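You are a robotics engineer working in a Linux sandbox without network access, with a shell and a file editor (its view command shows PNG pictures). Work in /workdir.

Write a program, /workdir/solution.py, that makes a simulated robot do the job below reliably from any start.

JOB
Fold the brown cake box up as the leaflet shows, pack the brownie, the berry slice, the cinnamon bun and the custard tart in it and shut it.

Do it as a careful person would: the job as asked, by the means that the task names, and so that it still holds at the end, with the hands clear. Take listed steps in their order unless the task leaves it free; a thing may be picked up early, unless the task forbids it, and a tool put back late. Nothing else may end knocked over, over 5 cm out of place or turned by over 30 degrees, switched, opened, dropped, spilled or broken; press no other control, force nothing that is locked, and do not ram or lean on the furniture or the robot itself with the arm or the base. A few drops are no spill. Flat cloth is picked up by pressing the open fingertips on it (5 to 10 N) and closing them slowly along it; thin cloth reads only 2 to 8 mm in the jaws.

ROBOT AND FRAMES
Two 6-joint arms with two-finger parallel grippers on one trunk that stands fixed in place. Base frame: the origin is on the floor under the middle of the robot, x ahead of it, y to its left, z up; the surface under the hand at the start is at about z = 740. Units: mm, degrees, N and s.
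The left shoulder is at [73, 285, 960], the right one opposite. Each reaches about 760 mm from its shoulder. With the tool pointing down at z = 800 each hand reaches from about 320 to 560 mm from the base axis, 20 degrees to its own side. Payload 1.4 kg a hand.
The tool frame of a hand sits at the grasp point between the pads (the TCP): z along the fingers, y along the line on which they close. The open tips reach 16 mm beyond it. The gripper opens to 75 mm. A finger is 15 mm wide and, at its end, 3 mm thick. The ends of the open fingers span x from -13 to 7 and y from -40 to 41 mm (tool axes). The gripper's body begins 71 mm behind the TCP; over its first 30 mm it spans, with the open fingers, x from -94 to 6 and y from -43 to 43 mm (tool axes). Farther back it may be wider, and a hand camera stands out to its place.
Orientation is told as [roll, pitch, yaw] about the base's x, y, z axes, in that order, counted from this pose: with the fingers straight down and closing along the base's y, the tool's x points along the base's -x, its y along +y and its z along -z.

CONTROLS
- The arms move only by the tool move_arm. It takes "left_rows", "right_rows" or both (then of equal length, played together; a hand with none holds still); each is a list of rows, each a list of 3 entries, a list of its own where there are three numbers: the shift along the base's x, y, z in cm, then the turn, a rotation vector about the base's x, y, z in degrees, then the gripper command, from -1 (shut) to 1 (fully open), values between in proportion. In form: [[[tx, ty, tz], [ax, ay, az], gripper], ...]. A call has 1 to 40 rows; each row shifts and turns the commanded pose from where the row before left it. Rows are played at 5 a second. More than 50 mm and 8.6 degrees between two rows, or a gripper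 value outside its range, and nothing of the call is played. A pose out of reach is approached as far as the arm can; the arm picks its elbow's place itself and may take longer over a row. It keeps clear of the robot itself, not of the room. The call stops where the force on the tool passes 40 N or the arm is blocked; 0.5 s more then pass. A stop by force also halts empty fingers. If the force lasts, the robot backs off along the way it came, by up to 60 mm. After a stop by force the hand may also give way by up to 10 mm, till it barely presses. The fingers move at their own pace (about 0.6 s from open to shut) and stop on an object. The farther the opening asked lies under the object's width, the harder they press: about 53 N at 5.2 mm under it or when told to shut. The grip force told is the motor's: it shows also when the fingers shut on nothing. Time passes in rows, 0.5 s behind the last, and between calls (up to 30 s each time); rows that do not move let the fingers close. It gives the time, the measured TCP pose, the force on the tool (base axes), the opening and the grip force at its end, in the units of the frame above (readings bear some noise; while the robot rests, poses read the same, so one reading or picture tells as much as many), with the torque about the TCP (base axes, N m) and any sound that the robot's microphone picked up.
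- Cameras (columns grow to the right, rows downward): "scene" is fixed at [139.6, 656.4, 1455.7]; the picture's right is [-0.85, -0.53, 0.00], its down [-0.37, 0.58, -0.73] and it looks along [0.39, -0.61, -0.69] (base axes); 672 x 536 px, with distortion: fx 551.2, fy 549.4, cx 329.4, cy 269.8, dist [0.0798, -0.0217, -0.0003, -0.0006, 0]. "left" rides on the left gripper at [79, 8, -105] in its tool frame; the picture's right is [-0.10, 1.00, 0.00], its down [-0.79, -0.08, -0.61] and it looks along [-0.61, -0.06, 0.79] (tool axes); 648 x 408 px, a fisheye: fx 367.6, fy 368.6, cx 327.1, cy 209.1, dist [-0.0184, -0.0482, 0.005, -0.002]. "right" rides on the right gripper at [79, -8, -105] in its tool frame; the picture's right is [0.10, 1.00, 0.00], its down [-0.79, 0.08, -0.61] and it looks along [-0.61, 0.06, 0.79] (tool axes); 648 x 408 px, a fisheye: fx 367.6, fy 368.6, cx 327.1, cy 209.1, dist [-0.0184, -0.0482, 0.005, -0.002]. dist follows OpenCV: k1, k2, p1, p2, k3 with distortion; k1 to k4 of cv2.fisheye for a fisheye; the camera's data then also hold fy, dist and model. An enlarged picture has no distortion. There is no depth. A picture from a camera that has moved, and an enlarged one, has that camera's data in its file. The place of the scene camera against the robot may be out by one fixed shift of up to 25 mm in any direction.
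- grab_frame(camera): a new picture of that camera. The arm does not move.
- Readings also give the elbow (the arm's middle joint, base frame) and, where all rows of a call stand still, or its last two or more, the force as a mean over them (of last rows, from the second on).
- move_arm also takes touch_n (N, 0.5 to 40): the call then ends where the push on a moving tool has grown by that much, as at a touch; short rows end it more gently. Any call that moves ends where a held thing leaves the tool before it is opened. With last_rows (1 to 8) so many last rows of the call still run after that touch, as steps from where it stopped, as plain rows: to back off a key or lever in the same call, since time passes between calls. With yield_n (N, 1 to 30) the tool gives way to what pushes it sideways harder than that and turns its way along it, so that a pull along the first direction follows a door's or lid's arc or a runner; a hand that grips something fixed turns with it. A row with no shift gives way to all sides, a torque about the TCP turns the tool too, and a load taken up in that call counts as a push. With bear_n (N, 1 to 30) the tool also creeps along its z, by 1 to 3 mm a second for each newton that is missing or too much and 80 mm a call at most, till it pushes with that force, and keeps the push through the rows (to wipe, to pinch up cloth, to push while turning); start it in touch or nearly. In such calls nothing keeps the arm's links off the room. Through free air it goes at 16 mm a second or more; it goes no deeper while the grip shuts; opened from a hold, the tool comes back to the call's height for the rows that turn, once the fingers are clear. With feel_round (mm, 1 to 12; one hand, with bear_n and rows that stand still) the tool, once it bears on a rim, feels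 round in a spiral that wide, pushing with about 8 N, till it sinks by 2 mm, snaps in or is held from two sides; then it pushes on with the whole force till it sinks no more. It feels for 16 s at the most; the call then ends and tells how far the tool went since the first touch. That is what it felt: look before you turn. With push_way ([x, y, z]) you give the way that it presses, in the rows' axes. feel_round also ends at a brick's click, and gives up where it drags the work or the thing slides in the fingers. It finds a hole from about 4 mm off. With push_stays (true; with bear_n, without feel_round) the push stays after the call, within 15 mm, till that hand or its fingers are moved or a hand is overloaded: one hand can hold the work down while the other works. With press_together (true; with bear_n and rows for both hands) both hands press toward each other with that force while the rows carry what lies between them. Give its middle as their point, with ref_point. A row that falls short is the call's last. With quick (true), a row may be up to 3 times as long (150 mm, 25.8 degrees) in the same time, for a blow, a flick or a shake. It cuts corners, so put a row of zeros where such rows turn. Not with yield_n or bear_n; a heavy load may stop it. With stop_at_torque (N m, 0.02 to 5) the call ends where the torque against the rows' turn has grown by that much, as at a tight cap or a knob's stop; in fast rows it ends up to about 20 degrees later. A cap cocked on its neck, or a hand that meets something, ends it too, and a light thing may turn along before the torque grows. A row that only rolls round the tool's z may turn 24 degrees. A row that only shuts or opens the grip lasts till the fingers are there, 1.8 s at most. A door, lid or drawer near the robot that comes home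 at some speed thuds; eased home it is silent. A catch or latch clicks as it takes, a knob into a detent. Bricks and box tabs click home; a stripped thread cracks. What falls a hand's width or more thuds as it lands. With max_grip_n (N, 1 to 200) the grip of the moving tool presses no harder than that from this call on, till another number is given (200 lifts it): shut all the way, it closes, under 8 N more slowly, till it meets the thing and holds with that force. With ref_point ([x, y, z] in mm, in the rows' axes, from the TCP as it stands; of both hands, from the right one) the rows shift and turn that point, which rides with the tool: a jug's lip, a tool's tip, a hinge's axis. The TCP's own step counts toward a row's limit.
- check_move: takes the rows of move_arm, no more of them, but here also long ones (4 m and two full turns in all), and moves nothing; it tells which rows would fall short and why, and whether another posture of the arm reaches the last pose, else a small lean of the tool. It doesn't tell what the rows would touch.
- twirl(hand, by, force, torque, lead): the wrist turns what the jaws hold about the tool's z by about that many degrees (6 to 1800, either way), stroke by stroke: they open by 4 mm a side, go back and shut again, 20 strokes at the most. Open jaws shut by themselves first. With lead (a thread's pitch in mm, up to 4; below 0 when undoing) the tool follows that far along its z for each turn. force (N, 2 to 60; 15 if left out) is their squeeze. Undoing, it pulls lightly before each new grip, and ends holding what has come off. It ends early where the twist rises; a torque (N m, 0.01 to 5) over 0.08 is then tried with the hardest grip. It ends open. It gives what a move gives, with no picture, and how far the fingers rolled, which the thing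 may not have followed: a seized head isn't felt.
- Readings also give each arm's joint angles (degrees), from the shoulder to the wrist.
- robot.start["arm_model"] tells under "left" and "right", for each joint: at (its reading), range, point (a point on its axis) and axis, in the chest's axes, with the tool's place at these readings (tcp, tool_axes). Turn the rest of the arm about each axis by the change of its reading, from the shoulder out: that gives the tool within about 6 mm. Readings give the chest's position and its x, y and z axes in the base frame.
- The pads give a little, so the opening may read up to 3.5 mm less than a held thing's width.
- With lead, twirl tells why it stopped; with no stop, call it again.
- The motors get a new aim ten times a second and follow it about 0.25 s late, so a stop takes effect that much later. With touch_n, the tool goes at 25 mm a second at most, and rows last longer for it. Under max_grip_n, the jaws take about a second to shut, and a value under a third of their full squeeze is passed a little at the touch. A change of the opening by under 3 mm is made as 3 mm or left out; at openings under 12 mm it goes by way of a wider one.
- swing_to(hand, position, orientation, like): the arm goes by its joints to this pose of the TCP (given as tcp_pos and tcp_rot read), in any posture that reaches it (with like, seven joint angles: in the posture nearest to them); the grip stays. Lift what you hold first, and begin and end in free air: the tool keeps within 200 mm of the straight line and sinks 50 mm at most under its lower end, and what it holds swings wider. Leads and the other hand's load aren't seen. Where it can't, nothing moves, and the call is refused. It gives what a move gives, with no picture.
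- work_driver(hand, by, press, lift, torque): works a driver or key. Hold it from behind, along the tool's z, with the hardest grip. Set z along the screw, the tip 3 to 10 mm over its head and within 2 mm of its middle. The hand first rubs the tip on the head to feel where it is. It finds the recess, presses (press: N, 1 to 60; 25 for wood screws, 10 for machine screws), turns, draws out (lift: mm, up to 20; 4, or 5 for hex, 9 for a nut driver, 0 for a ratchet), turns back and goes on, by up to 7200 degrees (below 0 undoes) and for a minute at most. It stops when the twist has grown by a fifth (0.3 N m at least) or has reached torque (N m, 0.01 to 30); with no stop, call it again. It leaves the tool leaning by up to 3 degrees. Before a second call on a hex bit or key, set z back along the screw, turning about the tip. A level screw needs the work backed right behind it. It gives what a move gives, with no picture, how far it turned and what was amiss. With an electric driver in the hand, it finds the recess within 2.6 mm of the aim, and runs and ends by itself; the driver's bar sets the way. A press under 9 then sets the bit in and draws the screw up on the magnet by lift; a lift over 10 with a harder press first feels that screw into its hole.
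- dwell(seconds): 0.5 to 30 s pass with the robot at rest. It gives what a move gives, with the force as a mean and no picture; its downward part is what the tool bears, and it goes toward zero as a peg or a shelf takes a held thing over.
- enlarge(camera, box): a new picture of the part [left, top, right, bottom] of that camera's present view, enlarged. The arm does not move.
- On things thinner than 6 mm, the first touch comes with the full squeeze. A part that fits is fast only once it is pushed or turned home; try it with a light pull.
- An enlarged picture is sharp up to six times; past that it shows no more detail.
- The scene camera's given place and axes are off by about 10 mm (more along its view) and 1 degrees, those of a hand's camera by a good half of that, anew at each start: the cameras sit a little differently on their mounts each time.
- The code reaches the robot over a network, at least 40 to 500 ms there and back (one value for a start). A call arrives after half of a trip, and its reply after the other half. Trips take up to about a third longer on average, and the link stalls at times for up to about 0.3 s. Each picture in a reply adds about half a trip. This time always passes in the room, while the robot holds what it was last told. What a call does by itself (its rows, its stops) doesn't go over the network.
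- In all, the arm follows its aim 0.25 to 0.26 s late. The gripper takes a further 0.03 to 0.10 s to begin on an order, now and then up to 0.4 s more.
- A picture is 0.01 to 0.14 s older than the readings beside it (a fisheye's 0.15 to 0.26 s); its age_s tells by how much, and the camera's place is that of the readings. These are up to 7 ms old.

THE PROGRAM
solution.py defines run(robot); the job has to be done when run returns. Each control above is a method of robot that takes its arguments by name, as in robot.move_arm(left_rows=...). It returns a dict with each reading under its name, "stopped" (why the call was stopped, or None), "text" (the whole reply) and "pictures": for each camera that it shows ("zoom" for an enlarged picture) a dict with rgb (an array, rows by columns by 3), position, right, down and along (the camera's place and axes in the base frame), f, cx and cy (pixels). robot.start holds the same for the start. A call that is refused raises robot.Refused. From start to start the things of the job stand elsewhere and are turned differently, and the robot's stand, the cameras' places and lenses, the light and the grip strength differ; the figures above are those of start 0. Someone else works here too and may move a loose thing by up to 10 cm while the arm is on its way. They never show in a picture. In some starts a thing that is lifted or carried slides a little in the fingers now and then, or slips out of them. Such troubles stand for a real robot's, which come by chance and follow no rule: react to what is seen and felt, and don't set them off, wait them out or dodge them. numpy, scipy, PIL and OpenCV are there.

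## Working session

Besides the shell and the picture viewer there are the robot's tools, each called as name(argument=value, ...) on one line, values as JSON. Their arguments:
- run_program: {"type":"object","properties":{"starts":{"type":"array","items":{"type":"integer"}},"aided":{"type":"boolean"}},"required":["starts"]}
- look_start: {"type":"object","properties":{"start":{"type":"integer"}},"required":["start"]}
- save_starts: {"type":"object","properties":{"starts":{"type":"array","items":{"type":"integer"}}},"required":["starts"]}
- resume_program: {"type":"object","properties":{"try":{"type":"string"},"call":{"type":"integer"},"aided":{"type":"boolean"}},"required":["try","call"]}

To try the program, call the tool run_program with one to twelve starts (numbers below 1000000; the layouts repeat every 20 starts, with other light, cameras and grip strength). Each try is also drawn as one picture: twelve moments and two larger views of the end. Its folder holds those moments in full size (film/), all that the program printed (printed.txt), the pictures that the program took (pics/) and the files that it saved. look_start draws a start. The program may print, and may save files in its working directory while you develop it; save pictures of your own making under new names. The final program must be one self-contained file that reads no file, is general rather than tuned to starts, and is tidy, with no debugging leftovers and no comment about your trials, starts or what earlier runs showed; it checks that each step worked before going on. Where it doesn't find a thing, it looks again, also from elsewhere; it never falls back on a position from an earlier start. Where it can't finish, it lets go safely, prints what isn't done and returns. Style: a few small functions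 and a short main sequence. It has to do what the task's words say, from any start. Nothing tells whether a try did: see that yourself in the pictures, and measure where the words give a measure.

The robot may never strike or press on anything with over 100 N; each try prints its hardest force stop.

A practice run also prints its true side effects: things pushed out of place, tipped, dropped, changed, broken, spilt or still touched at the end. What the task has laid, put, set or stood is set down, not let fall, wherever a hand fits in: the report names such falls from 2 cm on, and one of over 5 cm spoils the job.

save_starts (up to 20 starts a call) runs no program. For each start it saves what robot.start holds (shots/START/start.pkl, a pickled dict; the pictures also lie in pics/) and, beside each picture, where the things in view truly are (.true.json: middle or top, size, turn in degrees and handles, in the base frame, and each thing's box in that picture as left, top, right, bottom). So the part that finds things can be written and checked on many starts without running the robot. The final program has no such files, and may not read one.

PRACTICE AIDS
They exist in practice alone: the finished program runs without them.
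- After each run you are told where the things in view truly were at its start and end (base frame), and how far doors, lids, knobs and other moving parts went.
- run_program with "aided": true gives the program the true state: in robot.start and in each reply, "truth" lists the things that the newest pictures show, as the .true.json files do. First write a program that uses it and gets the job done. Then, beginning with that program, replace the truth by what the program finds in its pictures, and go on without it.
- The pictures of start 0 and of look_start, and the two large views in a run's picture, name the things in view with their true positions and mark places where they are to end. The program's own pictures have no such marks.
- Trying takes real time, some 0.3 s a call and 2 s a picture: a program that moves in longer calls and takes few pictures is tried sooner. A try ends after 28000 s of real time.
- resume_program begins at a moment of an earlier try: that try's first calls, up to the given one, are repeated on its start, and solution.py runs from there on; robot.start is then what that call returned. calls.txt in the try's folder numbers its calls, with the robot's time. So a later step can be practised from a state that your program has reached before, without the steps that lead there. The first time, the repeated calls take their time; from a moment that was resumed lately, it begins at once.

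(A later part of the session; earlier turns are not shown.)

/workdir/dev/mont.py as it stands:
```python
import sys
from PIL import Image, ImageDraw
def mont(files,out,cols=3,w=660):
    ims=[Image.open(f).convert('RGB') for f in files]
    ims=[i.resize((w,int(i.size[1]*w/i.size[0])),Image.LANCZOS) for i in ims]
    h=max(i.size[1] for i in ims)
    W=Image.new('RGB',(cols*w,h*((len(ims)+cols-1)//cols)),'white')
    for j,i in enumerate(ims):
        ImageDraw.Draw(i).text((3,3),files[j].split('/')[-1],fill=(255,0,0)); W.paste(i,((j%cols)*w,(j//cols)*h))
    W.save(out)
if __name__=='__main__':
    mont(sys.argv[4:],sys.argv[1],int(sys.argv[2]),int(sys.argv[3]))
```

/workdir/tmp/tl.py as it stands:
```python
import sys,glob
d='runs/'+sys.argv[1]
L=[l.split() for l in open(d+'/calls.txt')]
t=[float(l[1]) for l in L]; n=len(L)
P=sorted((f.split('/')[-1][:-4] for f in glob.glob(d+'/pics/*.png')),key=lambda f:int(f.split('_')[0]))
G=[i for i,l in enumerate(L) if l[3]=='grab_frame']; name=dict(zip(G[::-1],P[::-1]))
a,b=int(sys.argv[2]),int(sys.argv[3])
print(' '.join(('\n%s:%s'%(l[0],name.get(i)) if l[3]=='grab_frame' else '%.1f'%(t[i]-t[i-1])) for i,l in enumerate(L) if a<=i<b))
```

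View /workdir/runs/116_start366/film.png

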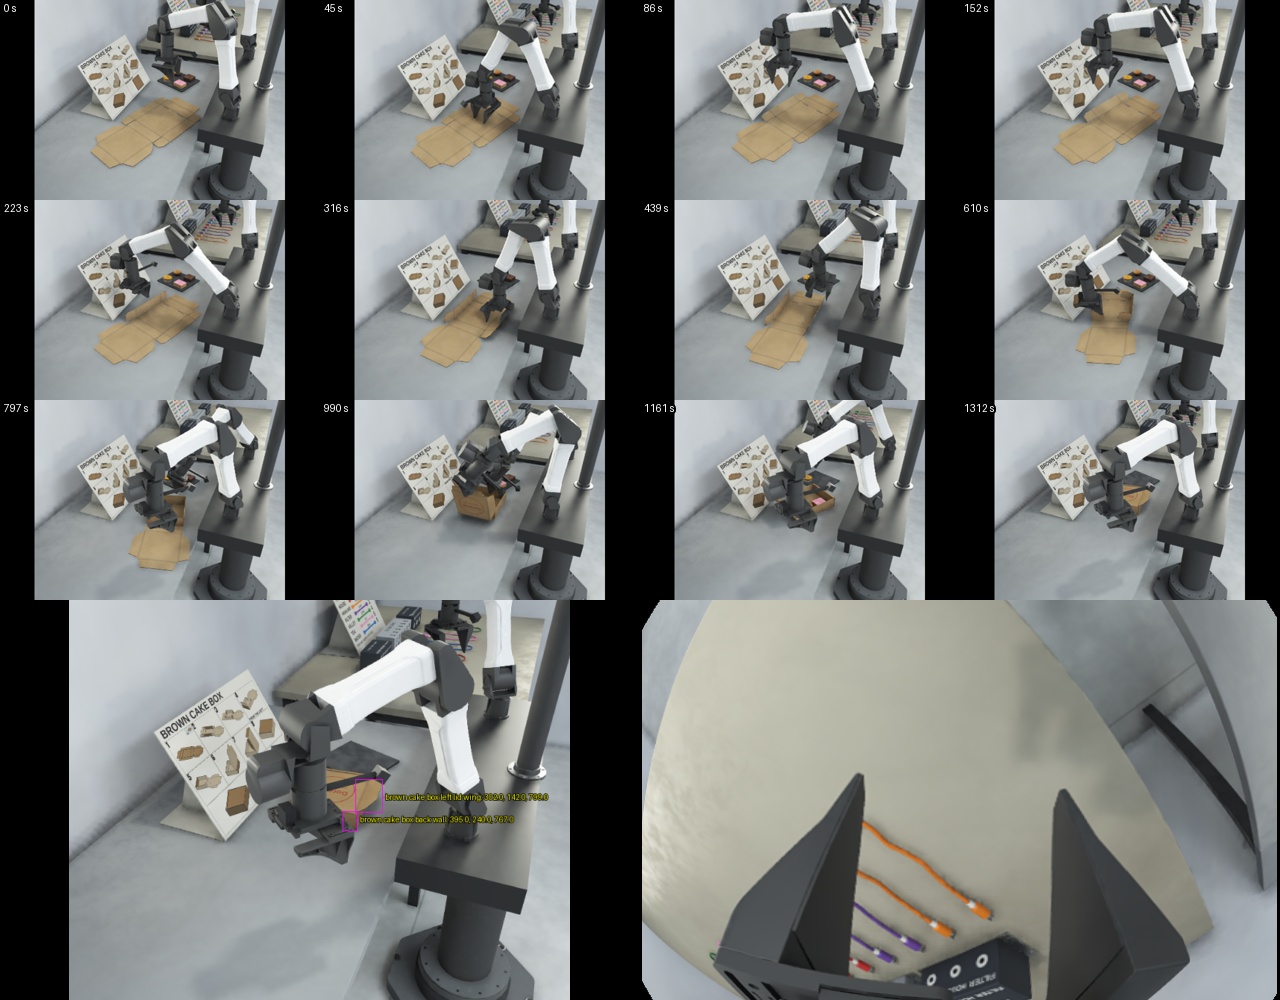

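View /workdir/tmp/v.png

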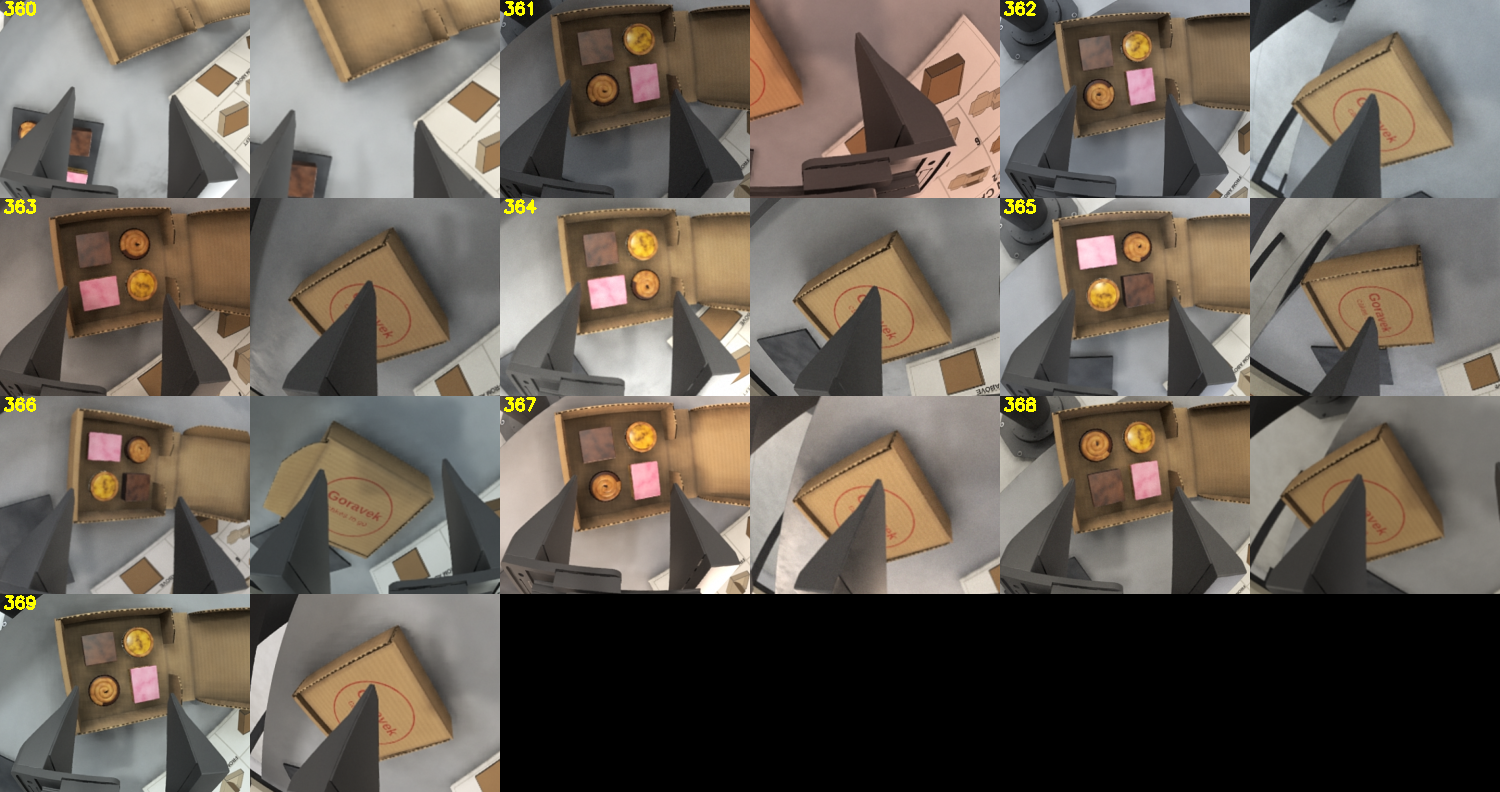

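```bash
cd /workdir && cat d3/lid.py d3/close.py d3/main.py; python3 tmp/tl.py 116_start366 420 660 | cut -c1-100
```

```text
# ---------------------------------------------------------------- the lid

LIFT_LID = [[(305, 80, 0, -35), (300, 9, 0, -35)], [(252, 9, 0, -35)],
            [(x, z, 0, -35) for x, z in ((236, 18), (222, 65), (191, 110), (150, 146), (108, 167), (65, 176), (15, 176), (-18, 171))],
            [(40, 175, 0, -35), (130, 170, 0, -35), (220, 130, 0, -40)]]
LIFT_BACK = [[(265, 75, 0, -50), (200, 25, 0, -55)], [(36, 24, 0, -50)],
             [(*behind(a, 38), 0, tilt) for a, tilt in ((45, -50), (60, -45), (75, -38), (90, -32), (113, -30))], [(60, 50, 0, -35), (120, 110, 0, -35)]]


def grip_tracks(box, angles):
    """Takes the front wall from above."""
    for lean, u, c in product((30, 40), (0, 30, -30, 55), (-1, 1)):
        T = box @ tool_pose([u, -88, 22], rot(Y, -lean) @ -Z, c * X)
        yield (lean, u, c), [[(back(T, 75), 36), (T, 36)]]


def bear_down(rig):
    """The hand that holds the front wall presses the middle of the floor on the table."""
    T = rig.belief.box() @ rig.grasp
    at = apply(inv(rig.grasp), [0, -15, 0])
    rig.go('right', above(T, (rig.tool('right') - T)[2, 3]), force=-10 * Z, at=at, step=8)
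    press(rig, 'right', T, -17 * Z, at)


def take_box(rig, usual, work):
    """The right hand takes the box by its front wall and slides it to a place with room by work(box)."""
    if 'right' not in rig.busy:
        if room_for(rig, 'right', [grip_tracks], ()) < 0:
            carry(rig, best_place(rig, usual, partial(room_for, rig, 'right', [grip_tracks], ()), 10))
        rig.grip_key = needs_room(roomiest(choices(rig, 'right', grip_tracks), other_arm(rig, 'right'), 10))[0]
        follow(rig, 'right', approach(rig, 'right', grip_tracks, rig.grip_key)[0], step=20)
        pinch(rig, 'right')
        rig.busy.add('right')
    park(rig, 'left')
    rig.grasp = slide(rig, 'right', best_place(rig, usual, lambda box: min(work(box), 2 * holding(rig, box)[0] - 10), 13))


def holding(rig, box):
    """(room, key, balls) of the right arm as it holds the box at this place."""
    return first_best(choices(rig, 'right', lambda *state: [(rig.grip_key, dict(grip_tracks(*state))[rig.grip_key])], PANELS, box), 0)


def hold_box(rig, steps, usual):
    """Holds the box down at a place where the left hand has room for these steps."""
    if 'right' not in rig.busy or work_room(rig, steps, None) < 8:
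        take_box(rig, usual, partial(work_room, rig, steps))
        bear_down(rig)


def shift_box(rig, usual, work):
    take_box(rig, usual, work)
    withdraw(rig, 'right')


def work_room(rig, steps, box):
    arm = holding(rig, box)[2]
    return -np.inf if arm is None else min(roomiest(choices(rig, 'left', tracks, family('back'), box), arm)[0] for tracks in steps)


def lift(rig, crease, parts, attempt):
    """The right hand tips the lid off the table; the left fingertips go under it and sweep it up."""
    belief, tracks = rig.belief, stances(rig, 'left', 'back', (0, -30), (20, 35, 5, -10), parts)
    hold_box(rig, [tracks], (390, 130, 5))
    come, under, sweep, leave = approach(rig, 'left', tracks, choose(rig, 'left', tracks, family('back')))
    rig.grasp = inv(belief.box()) @ rig.tool('right')
    follow(rig, 'left', come, step=20)
    follow(rig, 'right', [(belief.box() @ hinge([0, -93, 0], X, a) @ rig.grasp, 0) for a in (0, 6, 12)], -4 * Z, turn=3)
    follow(rig, 'left', under, step=12)
    follow(rig, 'right', [(belief.box() @ rig.grasp, 0)], -8 * Z, turn=3)
    bear_down(rig)
    belief.expect(crease, 35 if crease == 'lid' else 20, 15)
    belief.loosen('lid' if crease == 'back' else 'back', 6)
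    follow(rig, 'left', sweep, step=12)
    print('  lifted %.0f %.0f' % (tang('back'), tang('lid')))  # DEBUG
    follow(rig, 'left', leave, step=20)


def fold_wing(rig, name, attempt):
    roll, fork = partial(roll_tracks, name, (135,)), partial(fork_tracks, name)
    flat = rig.belief.angles()[name] < (42, 61)[attempt % 2]
    hold_box(rig, [roll, fork] if flat else [fork], (430, 170, 0) if name[1] < 0 else (375, 140, 30))
    roll_flap(rig, name, roll, rest=67) if flat else squeeze_flap(rig, name)


def tuck_tracks(box, angles):
    """Pinches the tuck, and lowers the lid as it turns the tuck about its crease."""
    for low, lean, c in product((38, 28), (40, 20), (-1, 1)):
        def at(a, f):
            lowered = {'back': angles['back'] * (1 - f) + 3 * f, 'lid': angles['lid'] * (1 - f) + low * f, 'tuck': a}
            return box @ folded({**angles, **lowered})['tuck'] @ tool_pose([0, 329, 1.5], rot(Z, lean) @ -Y, c * X)

        now = angles['tuck'] + 15
        yield (low, lean, c), ([(back(at(now, 0), 70), 70), (at(now, 0), 70)], [(at(a, f), 0) for a, f in zip(np.linspace(now, 118, 10), np.linspace(0, 1, 10))],
                               [(at(a, f), 0) for a, f in zip(np.linspace(118, 62, 7), np.linspace(1, 0.2, 7))], [(at(62, 0.2), 40), (back(at(62, 0.2), 70), 40)])


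def fold_tuck(rig, attempt):
    hold_box(rig, [tuck_tracks], (400, 170, 0))
    roll_flap(rig, 'tuck', tuck_tracks, rest=60)


def raise_lid(rig):
    until(rig, 'raise the lid', past(rig, 'lid', 35), partial(lift, rig, 'lid', LIFT_LID))
    until(rig, 'raise the back wall', past(rig, 'back', 17), partial(lift, rig, 'back', LIFT_BACK))


def fold_lid_flaps(rig):
    for name in ('wing', -1), ('wing', 1):
        until(rig, 'fold a wing in', past(rig, name, 87), partial(fold_wing, rig, name), 7)
    until(rig, 'fold the tuck in', past(rig, 'tuck', 50), partial(fold_tuck, rig))


# ---------------------------------------------------------------- shutting the box

SHUT_BACK = [[(150, 70, 0, -55, 1), (100, 10, 0, -55, 1)], [(40, 8, 0, -55, 1), (0, 40, 0, -55, 1)],
             [(85, 30, 75, -63, 1), (0, 39, 75, -63, 1), (-2, 41, 75, -26, 1), (3, 41, 75, -12, 1)]]
SHUT_FRONT = [[(45, 95, 0, -30), (25, 32, 0, -50)], [(3, 30, 0, -50), (45, 130, 0, -25), (-25, 72, 0, -35), (-30, 110, 0, -10), (-30, 56, 0, -10)]]


def shut_tracks(rig, hand):
    return stances(rig, hand, *(('back', (0,), (20, 35, 5, -10), SHUT_BACK) if hand == 'left' else ('front', (0,), (20, 35, 5), SHUT_FRONT)))


def shut_plan(rig, box=None):
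    return roomiest_pair(*(choices(rig, hand, shut_tracks(rig, hand), families(('back', 'front')), box) for hand in SIDE))


def come_to(rig, hand, crease, key):
    follow(rig, hand, approach(rig, hand, shut_tracks(rig, hand), key)[0], step=20)
    rig.busy.add(hand)
    return Stance(rig, hand, rig.belief.box(), crease, *key)


def lower_lid(rig, left, right):
    """The left hand pushes the back wall up against the right fingertips: first shut, and then open, to tip the lid over the box."""
    start = rig.belief.angles()['back'] - 4
    right.go(right.stop(3, 30, 0, -50, force=(-2, 0)))
    arc = [left.stop(*behind(a, r), 0, -55, 1, push * np.subtract(behind(a, 0, -1), (0, 1.5)))
           for a, r, push in ((start, 65, 0), (start, 46, 0), (max(start, 40), 44, 2), (60, 42, 3), (76, 41, 4), (98, 40, 6))]
    left.go(*arc, *arc[-2:1:-1], left.stop(85, 30, 0, -55, 1), step=7)
    TRACE[:] = ['   ']; trace(rig, left, right)  # DEBUG
    left.go(left.stop(*SHUT_BACK[2][0]), wait=3)
    rig.belief.expect_all({'back': (87, 3), 'lid': (72, 8), 'tuck': (rig.belief.angles()['tuck'], 3)})
    left.go(*[left.stop(x, z, 75, -63, 1, (-push, 0)) for x, z, push in ((45, 34, 0), (20, 39, 3), (-2, 39, 6))], step=6)
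    trace(rig, left, right)  # DEBUG
    left.go(left.stop(-2, 40, 75, -26, 1, (-6, 0)), step=8, turn=3)
    trace(rig, left, right)  # DEBUG
    left.go(left.stop(3, 41, 75, -26, 1), step=4)
    trace(rig, left, right); print(*TRACE)  # DEBUG
    right.go(right.stop(30, 30, 0, -50), right.stop(60, 70, 0, -40), right.stop(45, 130, 0, -25), step=15)
    if not rig.look('right', shifted=6):
        raise Trouble('the right hand does not see the box')
    compare(rig.belief)  # DEBUG


def tuck_in(rig, left, right, deeper):
    """The right fingertips bend the tuck back, the left hand lowers it behind the front wall, and the right one presses the lid home."""
    TRACE[:] = ['   ']  # DEBUG
    slope = 180 - rig.belief.angles()['back'] - rig.belief.angles()['lid']
    clear = max(slope, 17)
    high = 29 + 3 * clear
    left.go(left.stop(3, 41, 75, slope - clear - 26, 1), step=4, turn=2)
    right.go(right.stop(30, high + 12, 0, -35), right.stop(0, high + 8, 0, -35), step=10)
    for x, z, push, lower in ((-15, high + 6, 3, clear), (-25, high + 3, 5, clear), (-24, 68, 5, 11), (-20, 63, 4, 7), (10, 64, 0, 7), (20, 80, 0, 2)):
        rig.play({'right': [right.stop(x - deeper * (push > 3), z, 0, -35, force=(-push, 0))],
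                  'left': [left.stop(3, 41, 75, slope - lower - 26, 1, (-push, 0))]}, step=5, turn=2)
        trace(rig, left, right)  # DEBUG
    left.go(left.stop(25, 70, 75, -25, 1), left.stop(60, 120, 75, -25, 1), step=10)
    right.go(right.stop(15, 110, 0, -20), right.stop(-30, 110, 0, -10), right.stop(-30, 90, 0, -10), step=12)
    for _ in range(2):
        rig.play({'right': [(rig.command['right'], 0)]}, wait=15, bear_n=10, push_way=[0, 0, -1])
        rig.command['right'] = rig.reading('right')
        trace(rig, left, right)  # DEBUG
    print(*TRACE)  # DEBUG
    right.go(right.stop(-25, right.tip()[1] + 12, 0, -10), right.stop(-10, 130, 0, -10), step=5)


def shut_lid(rig, attempt):
    if shut_plan(rig)[0] < 10:
        shift_box(rig, (390, 130, 5), lambda box: shut_plan(rig, box)[0])
    keys = needs_room(shut_plan(rig))
    right, left = come_to(rig, 'right', 'front', keys[1]), come_to(rig, 'left', 'back', keys[0])
    likely = {'back': (48, 9), 'lid': (52, 9), 'tuck': (62, 6)}
    try:
        lower_lid(rig, left, right)
        tuck_in(rig, *(Stance(rig, s.hand, rig.belief.box(), s.crease, 0, s.c, s.lean) for s in (left, right)), (0, 5, 9)[attempt % 3])
        likely = {'back': (75, 14), 'lid': (78, 14), 'tuck': (72, 5)}
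    finally:
        rig.busy.clear()
        rig.belief.expect_all(likely)


def shut_box(rig):
    rig.food = [block([-95, -95, 0], [95, 95, 10], rig.slate)]
    until(rig, 'shut the lid', lambda _: past(rig, 'back', 80)() and rig.belief.lid_down(), partial(shut_lid, rig), 6)


# ---------------------------------------------------------------- the job

STEPS = {'find the box and the cakes': survey, 'fold the side walls up': raise_sides, 'fold the ears in': fold_ears,
         'fold the front wall up and roll the inner wall over': raise_front, 'raise the back wall and the lid': raise_lid,
         'fold the wings and the tuck in': fold_lid_flaps, 'pack the cakes': pack_cakes, 'shut the lid': shut_box}


def run(robot):
    rig, to_do = Rig(robot), dict(STEPS)
    try:
        for task, step in STEPS.items():
            step(rig)
            del to_do[task]
        print('The box is folded, packed and shut.')
    except (Trouble, robot.Refused) as trouble:
        print(f'Stopped: {trouble}. Not done: {"; ".join(to_do)}.')
        let_go(rig)
    for hand in SIDE:
        with suppress(Trouble, robot.Refused):
            park(rig, hand)
1.0 1.2 7.3 3.4 4.3 
426:475_left 6.4 
428:477_left 2.0 2.0 3.5 1.6 1.0 1.1 2.4 2.3 4.3 
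438:488_left 5.1 
440:490_left 2.1 1.7 4.4 1.8 3.1 1.4 1.3 4.4 
449:499_left 6.3 
451:502_left 2.2 3.0 4.0 1.3 3.2 3.2 
458:509_left 8.8 5.9 1.2 1.2 2.5 
464:515_left 2.0 1.7 4.4 1.8 3.1 1.4 1.3 4.5 
473:525_left 6.9 
475:527_left 2.2 3.0 4.1 1.6 3.1 3.5 
482:534_left 8.1 4.4 1.2 1.1 2.3 
488:540_left 1.8 1.8 3.1 1.8 3.2 1.3 1.6 2.6 
497:550_left 7.7 4.7 2.7 2.7 
502:555_right 2.4 
504:557_right 3.2 1.8 
507:560_right 1.0 0.8 1.5 0.8 1.1 1.2 1.2 1.1 1.2 1.1 1.2 0.9 1.0 1.7 7.0 2.0 0.8 0.7 1.2 2.0 1.9 4.
530:584_right 2.3 
532:586_right 4.4 1.8 
535:589_right 1.7 0.7 1.2 1.1 1.2 1.1 1.2 1.2 1.1 0.9 0.8 1.8 3.7 0.8 1.9 0.8 0.8 1.1 2.0 1.7 4.9 
557:612_right 2.4 
559:614_right 2.8 1.8 
562:617_right 0.9 0.8 1.6 1.1 1.2 1.1 1.2 1.2 1.1 1.2 1.2 1.1 0.9 0.8 1.7 5.4 0.7 2.0 0.8 0.7 0.8 0.
589:644_right 2.4 
591:646_right 5.9 1.9 
594:650_right 1.0 0.7 0.8 1.5 1.2 1.2 1.1 1.2 1.1 1.2 1.7 0.9 1.0 1.7 2.2 2.0 1.1 2.0 1.9 5.2 
615:671_right 2.8 
617:673_right 1.8 2.0 3.9 2.7 2.3 
623:679_right 1.8 3.0 
626:682_left 1.8 0.7 8.0 1.4 4.1 3.1 1.5 3.0 
635:692_right 1.3 2.4 1.5 1.2 1.1 1.2 2.2 1.3 3.0 2.4 3.7 3.8 4.1 5.4 1.7 
651:708_left 8.5 
653:710_left 17.9 
655:713_left 10.8
```

```bash
cd /workdir && R=runs/116_start366/pics; ls $R | grep png | awk -F_ '$1>470' | tr '\n' ' '; python3 dev/mont.py tmp/m.png 3 560 $R/499_left.png $R/550_left.png $R/671_right.png $R/679_right.png $R/682_left.png $R/692_right.png $R/708_left.png $R/710_left.png $R/713_left.png
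```

```text
475_left.png 477_left.png 488_left.png 490_left.png 499_left.png 502_left.png 509_left.png 515_left.png 525_left.png 527_left.png 534_left.png 540_left.png 550_left.png 555_right.png 557_right.png 560_right.png 584_right.png 586_right.png 589_right.png 612_right.png 614_right.png 617_right.png 644_right.png 646_right.png 650_right.png 671_right.png 673_right.png 679_right.png 682_left.png 692_right.png 708_left.png 710_left.png 713_left.png 
```

```bash
cd /workdir && cat d3/belief.py d3/core.py
```

```text
# ---------------------------------------------------------------- what is known

CREASES = [name for name in PANELS if name != 'floor' and name[0] != 'tab']
ARM_ERRORS = np.array([1, 1, 1, 2, 2, 2, 5, 5, 3])  # of the six joints and of the shoulder's place
SLACK = np.array([1.3, 1.3, 1.3, 0.3, 0.3, 0.3])
TABLE = 740.0


class Belief:
    """One Gaussian over the errors of the arms, the box's place and its crease angles."""

    def __init__(self):
        spreads = {'box': [150, 150, 4, 0.2, 0.2, 30], **{name: [0.05] for name in CREASES}}
        for hand in SIDE:
            spreads[hand], spreads[hand, 'slack'] = ARM_ERRORS, SLACK
        ends = np.cumsum([len(s) for s in spreads.values()])
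        self.at = {name: np.arange(end - len(s), end) for (name, s), end in zip(spreads.items(), ends)}
        self.mean, self.cov = np.zeros(ends[-1]), np.diag(np.concatenate(list(spreads.values()))**2)
        self.mean[self.at['box'][:3]] = 380, 120, TABLE

    def box(self, m=None):
        return twist((self.mean if m is None else m)[self.at['box']])

    def angles(self, m=None):
        return {name: (self.mean if m is None else m)[self.at[name][0]] for name in CREASES}

    def spread(self, name):
        return np.sqrt(np.diag(self.cov)[self.at[name]])

    def unsure(self):
        return [name for name in CREASES if self.spread(name)[0] > 5]

    def lid_down(self):
        """Whether the lid lies flush with the walls, where it shows no edges of its own."""
        return self.angles()['back'] > max(80, 176 - self.angles()['lid'])

    def error(self, hand, q):
        """The matrix that gives, from the mean, how far the tool truly lies from its reading at these joint angles."""
        T, points, axes = chain(hand, q)
        A = np.zeros((6, len(self.mean)))
        shift = np.vstack([np.radians(np.cross(axes, T[:3, 3] - points)), np.eye(3)])
        A[:, self.at[hand]] = np.hstack([shift @ T[:3, :3], np.vstack([axes, np.zeros((3, 3))]) @ T[:3, :3]]).T
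        A[:, self.at[hand, 'slack']] = np.eye(6)
        return A

    def joints(self, hand, T):
        """About the joint readings at which the tool truly has this pose."""
        error = self.mean[self.at[hand]]
        return ik(hand, pose(-error[6:]) @ T) - error[:6]

    def loosen(self, name, spread, keep=1.0):
        i = self.at[name]
        self.mean[i] *= keep
        self.cov[i] *= keep
        self.cov[:, i] *= keep
        self.cov[i, i] += np.square(spread)

    def expect(self, crease, angle, spread):
        self.loosen(crease, spread, keep=0)
        self.mean[self.at[crease]] = angle

    def expect_all(self, guesses):
        for crease, guess in guesses.items():
            self.expect(crease, *guess)

    def places(self, m, camera):
        T = inv(camera(m)) @ self.box(m)
        return {name: T @ place for name, place in folded(self.angles(m)).items()}

    def fit(self, pic, camera, start, reaches, skip=()):
        """Fits the box's edges to a picture; camera(mean) is its pose. Gives mean, covariance, and the edges matched and sought."""
        x, H = start - self.mean, inv(self.cov)
        for reach in reaches:
            i, goal, n, sought = find_edges(pic, self.places(self.mean + x, camera), reach, skip)

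            def residuals(x):
                return ((project(pic, edge_points(self.places(self.mean + x, camera), i)[0]) - goal) * n).sum(1)

            if len(i) < 10:
                return self.mean, self.cov, i[:0], sought
            x, H = solve(residuals, x, inv(self.cov), rounds=1, soft=max(reach / 5, 0.7))
        return self.mean + x, inv(H), i[np.abs(residuals(x)) < 1.2], sought

    def search(self, pic, camera, span):
        """The mean with the box shifted and turned to where its outline best parts brown from not brown."""
        places, view = self.places(self.mean, camera), inv(camera(self.mean))
        P, ways = edge_points(places, slice(None, None, 9))
        P = np.vstack([P + s * unit(np.cross(ways, P)) for s in (-11, 11)])
        card = np.isfinite(cast(places, unit(P))[0])
        P, weight = apply(inv(places['floor']), P), np.where(card, 1 / card.sum(), -0.7 / (~card).sum())
        tint = pic['brown'] / (pic['grey'] + 10)
        score = np.where(pic['clear'], np.where((tint > BROWN) & (tint < 0.9), 1, -1), 0).astype(np.float32)
        score = np.pad(cv2.GaussianBlur(score, (0, 0), 3), 1)
        shifts = np.stack(np.meshgrid(*[np.arange(-span, span + 1, 10.0)] * 2, [0]), -1).reshape(-1, 3)
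        best = (-np.inf, None)
        for turn in range(-48, 49, 4):
            m = self.mean.copy()
            m[self.at['box'][5]] += turn
            fits = sample(score, project(pic, apply(view, apply(self.box(m), P) + shifts[:, None])) + 1) @ weight
            m[self.at['box'][:3]] += shifts[fits.argmax()]
            best = max(best, (fits.max(), m), key=lambda b: b[0])
        return best[1]

    def scan(self, pic, camera, mean, creases, middles, reaches):
        """The mean with these creases at the angles, so far about those middles, that best explain what is brown and how it is shaded."""
        at = [self.at[crease][0] for crease in creases]
        counts = np.minimum(2 * (reaches // 5) + 3, 2 * (350**(1 / len(at)) // 2) + 1)
        tried = np.array(list(product(*[np.linspace(-r, r, int(n)) for r, n in zip(reaches, counts)]))) + middles
        means = np.tile(mean, (len(tried), 1))
        means[:, at] = tried
        options, moving = [self.places(m, camera) for m in means], owned_by(families(creases))
        uv = np.vstack([project(pic, edge_points(places, moving)[0][::3]) for places in options])
        swept = cv2.fillConvexPoly(np.zeros(pic['grey'].shape, np.uint8), cv2.convexHull(uv.astype(np.int32)), 1)
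        rows, cols = np.nonzero(grown(swept, 4) & pic['clear'])
        if len(rows) < 200:
            return mean
        rows, cols = np.random.default_rng(0).permutation(np.c_[rows, cols])[:2500].T
        sight, light = rays(pic, np.c_[cols, rows]), np.log(pic['grey'][rows, cols] + 10)
        brown = pic['brown'][rows, cols] > BROWN * (pic['grey'][rows, cols] + 10)
        costs = 2 * ((tried - self.mean[at])**2 / self.cov[at, at]).sum(1)
        for i, places in enumerate(options):
            far, face = cast(places, sight)
            card = np.isfinite(far)
            shades = [light[card & brown & (face == f)] for f in np.unique(face[card & brown])]
            costs[i] += (card != brown).sum() + sum(np.minimum(np.abs(s - np.median(s)), 0.4).sum() * 2 for s in shades)
        return means[costs.argmin()]

    def update(self, pic, camera, span):
        """Takes in a picture, in which the box may lie that far from where it is expected. False if the box is not found."""
        self.loosen('box', np.array([1, 1, 0, 0, 0, 0.2]) * span)
        unsure, start = self.unsure(), self.search(pic, camera, span) if span else self.mean
        mean, cov, matched, sought = self.fit(pic, camera, start, (40, 25, 12, 6, 3) if self.spread('box')[0] > 5 else (20, 12, 6, 3), families(unsure))
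        if unsure:
            before = {crease: (self.angles()[crease], self.spread(crease)[0]) for crease in unsure}
            for wall in dict.fromkeys(map(wall_of, unsure)):
                group = [crease for crease in unsure if wall_of(crease) == wall]
                middles, spreads = np.transpose([before[crease] for crease in group])
                mean = self.scan(pic, camera, mean, group, middles, 2 * spreads)
                for crease in group * (len(group) > 2):
                    mean = self.scan(pic, camera, mean, [crease], self.angles(mean)[crease], np.array([before[crease][1]]))
            for crease in unsure:
                self.expect(crease, self.angles(mean)[crease], 5)
            mean, cov, matched, sought = self.fit(pic, camera, mean, (12, 7, 4, 3))
        self.mean, self.cov = mean, cov
        for crease in unsure:
            edges = owned_by([member for member in family(crease) if member == crease or member not in unsure])
            if edges[matched].sum() < max(7, 0.45 * edges[sought].sum()) and not (crease == 'lid' and self.lid_down()):
                self.expect(crease, *before[crease])
        known = ~owned_by(families(self.unsure()))
        self.score = known[matched].sum(), known[sought].sum()  # DEBUG
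        return known[matched].sum() > max(25, 0.5 * known[sought].sum())


# ---------------------------------------------------------------- planning
# A track is a list of parts, a part a list of (pose, opening); the first part brings the hand to the card.
# A step offers its tracks as tracks(box, angles), each under a key.

ELBOW_ROOM = 35
PARK = {hand: ik(hand, pose([250, 560 * s, 960], rot(Z, 50 * s) @ DOWN)) for hand, s in SIDE.items()}


def tool_pose(tips, way, camera):
    """The tool with the middle of its fingertips at a point, pointing this way, its camera toward that side."""
    z = unit(way)
    x = unit(camera - np.dot(camera, z) * z)
    return pose(np.asarray(tips, float) - 16 * z, np.column_stack([x, np.cross(z, x), z]))


def back(T, by):
    return T @ pose(-by * Z)


def above(T, by):
    return pose(by * Z) @ T


def at_height(T, z):
    return above(T, z - T[2, 3])


def cards(box, angles, but=()):
    """The panels that stand off the table, as solids."""
    return [SHAPES[name][0] @ inv(box @ T) for name, T in folded(angles).items() if name not in but and apply(T, SHAPES[name][1])[:, 2].max() > 9]


def likely_cards(belief, box):
    """The card as solids, with the flaps that are not known at several angles."""
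    spreads = {crease: belief.spread(crease)[0] for crease in belief.unsure() if belief.spread(crease)[0] > 9}
    return [solid for k in ((-1.6, 0, 1.6) if spreads else (0,))
            for solid in cards(box, {crease: angle + k * spreads.get(crease, 0) for crease, angle in belief.angles().items()})]


def other_arm(rig, hand):
    """Balls on the other arm, where it holds something or else where it is parked."""
    hand = OTHER[hand]
    return balls(hand, rig.joints(hand) if hand in rig.busy else PARK[hand], rig.width(hand))


def spare(rig, b, card):
    """The room round an arm's balls, in mm; a mm from the card counts as 3."""
    palm = b[:-11][b[:-11, 3] > 12]
    return min(clearance(b[:-3], BODY + rig.leaflet + rig.food), 3 * clearance(b, card), gap(palm, b[-3:]), (palm[:, 2] - palm[:, 3]).min() - TABLE + 10)


def choices(rig, hand, tracks, moving=(), box=None):
    """(room, key, balls on the arm's way) for each track that the hand could take; a degree left to a joint counts as 3 mm."""
    box, angles = rig.belief.box() if box is None else box, rig.belief.angles()
    whole, still = likely_cards(rig.belief, box), cards(box, angles, moving)
    for key, track in tracks(box, angles):
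        stops = [(T, width, still if i else whole) for i, part in enumerate(track) for T, width in part[:-1:max(1, len(part) // 4)] + part[-1:]]
        joints = [rig.belief.joints(hand, T) for T, _, _ in stops]
        least = min(min(3 * margin(q), 2 * (q[2] - 30)) for q in joints)
        if least > 0:
            way = [balls(hand, q, width, T) for q, (T, width, _) in zip(joints, stops)]
            yield min(least, *(spare(rig, b, stop[2]) for b, stop in zip(way, stops))) - 9 * (key == rig.failed_key), key, np.vstack(way)


def first_best(plans, enough):
    """Of plans that begin with their room, the first with enough, or else that with the most."""
    best = (-np.inf, None, None)
    for plan in plans:
        best = max(best, plan, key=lambda plan: plan[0])
        if best[0] >= enough:
            break
    return best


def roomiest(options, arm, enough=30):
    return first_best(((min(least, gap(way, arm) - ELBOW_ROOM), key, way) for least, key, way in options), enough)


def roomiest_pair(lefts, rights, enough=25):
    """(room, the left hand's key, the right one's) for two hands that work at once."""
    lefts, rights = (sorted(options, key=lambda option: -min(option[0], enough)) for options in (lefts, rights))
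    best = (-np.inf, None, None)
    for left, right in product(lefts, rights):
        if min(left[0], right[0], enough) > best[0]:
            best = max(best, (min(left[0], right[0], gap(left[2], right[2]) - ELBOW_ROOM), left[1], right[1]), key=lambda plan: plan[0])
    return best


def standing_room(rig, box, angles):
    """The room that the box would have on the table at this place."""
    P = apply(box, edge_points(folded(angles), slice(None, None, 3))[0])
    walls = apply(box, [[-87, -45, 0], [-87, 45, 0], [0, 91, 0]])[:, 0].min() - rig.table_edge
    return min(clearance(np.c_[P, np.zeros(len(P))], BODY + rig.leaflet + rig.food), walls + 25)


def best_place(rig, usual, work, enough=25, turn=8):
    """A place for the box near the usual (x, y, yaw), with room for it and, by work(box), for the hands."""
    offsets = np.array(list(product(range(-3, 4), range(-3, 4), range(-3, 4) if turn else [0])))
    best, now, angles = (-np.inf, None), rig.belief.box(), rig.belief.angles()
    for offset in offsets[np.argsort((offsets**2).sum(1), kind='stable')]:
        x, y, yaw = usual + offset * [20, 25, turn]
        box = pose([x, y, now[2, 3]], rot(Z, yaw))
        least = min(standing_room(rig, B, angles) + more for B, more in zip(between(now, box, 3)[1:], (15, 0)))
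        if least > best[0]:
            best = max(best, (min(least, work(box)), box), key=lambda b: b[0])
        if best[0] > enough - 1.5 * (offset**2).sum():
            break
    print('  place room %.0f' % best[0], untwist(best[1])[[0, 1, 5]])  # DEBUG
    return needs_room(best)[0]


# ---------------------------------------------------------------- moving

def follow(rig, hand, part, force=None, **options):
    if not rig.play({hand: [(rig.aim(hand, T, force), width) for T, width in part]}, **options):
        raise Trouble(f'the {hand} hand ran into something')


def joint_path(corners):
    """Joint angles a row apart, from the first of these to the last."""
    return [q for a, b in zip(corners, corners[1:]) if np.abs(b - a).max() > 0.01
            for q in np.linspace(a, b, int(np.abs((b - a) / [4.5, 4.5, 5, 7, 7, 7]).max()) + 2)[1:]]


def travel(rig, hand, goal, width):
    """Swings the arm to these joint angles, raised as far as it takes to clear what is in the way."""
    start, card, arm = rig.joints(hand), likely_cards(rig.belief, rig.belief.box()), balls(OTHER[hand], rig.joints(OTHER[hand]), 75)

    def raised(first, second, bend):
        up = np.array([0, -1, bend, 1 - bend, 0, 0])
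        return joint_path([start, *np.clip([start + first * up, goal + second * up], LOW + 3, HIGH - 3), goal])

    def cost(path):
        return sum(max(0, 70 - min(spare(rig, b, card), gap(b, arm) - ELBOW_ROOM))**2 for b in (balls(hand, q, 75) for q in path)) + 300 * len(path)

    if np.abs(goal - start).max() > 1:
        path = min((raised(a, b, bend) for a in (0, 12, 28) for b in (0, 12, 28) for bend in (0, 0.6)), key=cost)
        rig.play({hand: [(fk(hand, q), width) for q in path]}, step=48, turn=8.4, max_grip_n=200)
        rig.command[hand] = rig.reading(hand)
        if np.abs(rig.joints(hand) - goal).max() > 12:
            raise Trouble(f'the {hand} arm did not get through')


def park(rig, hand):
    if hand not in rig.busy and np.abs(rig.joints(hand) - PARK[hand]).max() > 6:
        travel(rig, hand, PARK[hand], 75)


def choose(rig, hand, tracks, moving=()):
    return needs_room(roomiest(choices(rig, hand, tracks, moving), other_arm(rig, hand)))[0]


def needs_room(plan):
    if len(plan) != 2: said('  room %.0f' % plan[0], *[p for p in plan[1:] if isinstance(p, tuple)])  # DEBUG
    if plan[0] < -10:
        raise Trouble('there is no room to work')
    return plan[1:]


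def go_to(rig, hand, tracks, key):
    park(rig, OTHER[hand])
    rig.last_key = key
    start, width = dict(tracks(rig.belief.box(), rig.belief.angles()))[key][0][0]
    travel(rig, hand, rig.joints_for(hand, start), width)


def approach(rig, hand, tracks, key):
    """Goes to the start of a track and looks there. Gives the track as the box is then seen."""
    belief, before = rig.belief, rig.belief.box()
    go_to(rig, hand, tracks, key)
    if not rig.look(hand):
        raise Trouble(f'the {hand} hand does not see the box')
    if np.linalg.norm(untwist(inv(before) @ belief.box()) * [1, 1, 1, 0, 0, 2]) > 35:
        raise Trouble('the box has been moved')
    return dict(tracks(belief.box(), belief.angles()))[key]


def press(rig, hand, T, force, at=TIP, deepest=15):
    """Builds up this push, a mostly downward one, at that point of the tool, over the pose T and not far under it."""
    for _ in range(8):
        pressed, height = -rig.push(hand)[2], (rig.tool(hand) - T)[2, 3]
        if pressed > -force[2] - 4 or height < -deepest:
            break
        rig.go(hand, above(T, height), force=force * min(1, (pressed + 10) / -force[2]), at=at, step=8)


def withdraw(rig, hand):
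    """Eases off, opens the hand and draws it back and up, or else up and away from the trunk."""
    T, opening = rig.reading(hand), min(75, rig.width(hand) + 27)
    if np.abs(rig.joints(hand) - PARK[hand]).max() > 6:
        way = [(T, rig.opening[hand]), *[(T, opening)] * 3, (above(back(T, 50), 35), opening)]
        if not rig.play({hand: way}, step=15, max_grip_n=200):
            rig.play({hand: [(pose([15, 0, 80]) @ T, opening)]}, step=15)
    rig.busy.discard(hand)


def let_go(rig):
    rig.failed_key = rig.last_key
    for hand in SIDE:
        withdraw(rig, hand)
        rig.belief.loosen(hand, ARM_ERRORS / 4)


def between(A, B, count):
    """Poses from A to B, both lying flat."""
    turn = untwist(B @ inv(A))[5]
    return [pose(A[:3, 3] + f * (B - A)[:3, 3], rot(Z, f * turn) @ A[:3, :3]) for f in np.linspace(0, 1, count)]


class Stance:
    """A hand's way of working at a crease. In the crease's frame x points outward, away from the floor of the box.
    The fingers close along x, the camera lies toward c * y, and the hand leans toward the camera.
    Pad 1 is the outer one, pad -1 the inner one, 0 their middle."""

    def __init__(self, rig, hand, box, crease, offset, c, lean):
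        _, at, axis, _ = PANELS[crease]
        self.rig, self.hand, self.crease, self.c, self.lean = rig, hand, crease, c, lean
        self.frame = box @ pose(np.array([*at, 0]) + offset * np.abs(axis), np.column_stack([np.cross(Z, axis), -axis, Z]))

    def corner(self, pad, width):
        return np.array([np.interp(self.lean, [-5, 5], [-5, 6.5]), self.c * pad * width / 2, 16])

    def pose(self, x, z, width=0, tilt=0, pad=-1):
        """The tool's pose with that pad's tip at (x, z), the hand tilted inward."""
        R = rot(Y, -tilt) @ rot(X, -self.c * self.lean) @ np.column_stack([self.c * Y, self.c * X, -Z])
        return self.frame @ pose([x, 0, z] - R @ self.corner(pad, width), R)

    def part(self, keys):
        return [(self.pose(*key), key[2]) for key in keys]

    def stop(self, x, z, width=0, tilt=0, pad=-1, force=(0, 0), opening=None):
        aim = self.rig.aim(self.hand, self.pose(x, z, width, tilt, pad), self.frame[:3, [0, 2]] @ force, self.corner(pad, width))
        return aim, width if opening is None else opening

    def go(self, *stops, **options):
        if not self.rig.play({self.hand: stops}, **options):
            raise Trouble(f'the {self.hand} hand ran into something')

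    def width(self):
        return self.rig.width(self.hand)

    def tip(self, pad=-1, more=0):
        return apply(inv(self.frame) @ self.rig.tool(self.hand), self.corner(pad, self.width() + more))[[0, 2]]

    def tilt(self):
        return np.degrees(np.arcsin(self.c * self.rig.tool(self.hand)[2, 1]))

    def push(self):
        return self.rig.push(self.hand) @ self.frame[:3, [0, 2]]


def stances(rig, hand, crease, offsets, leans, parts):
    """The tracks that these parts, lists of (x, z, width, tilt), give in each stance."""
    def tracks(box, angles):
        for key in ((offset, c, lean) for lean in leans for offset in offsets for c in (-1, 1)):
            yield key, [Stance(rig, hand, box, crease, *key).part(keys) for keys in parts]
    return tracks
```

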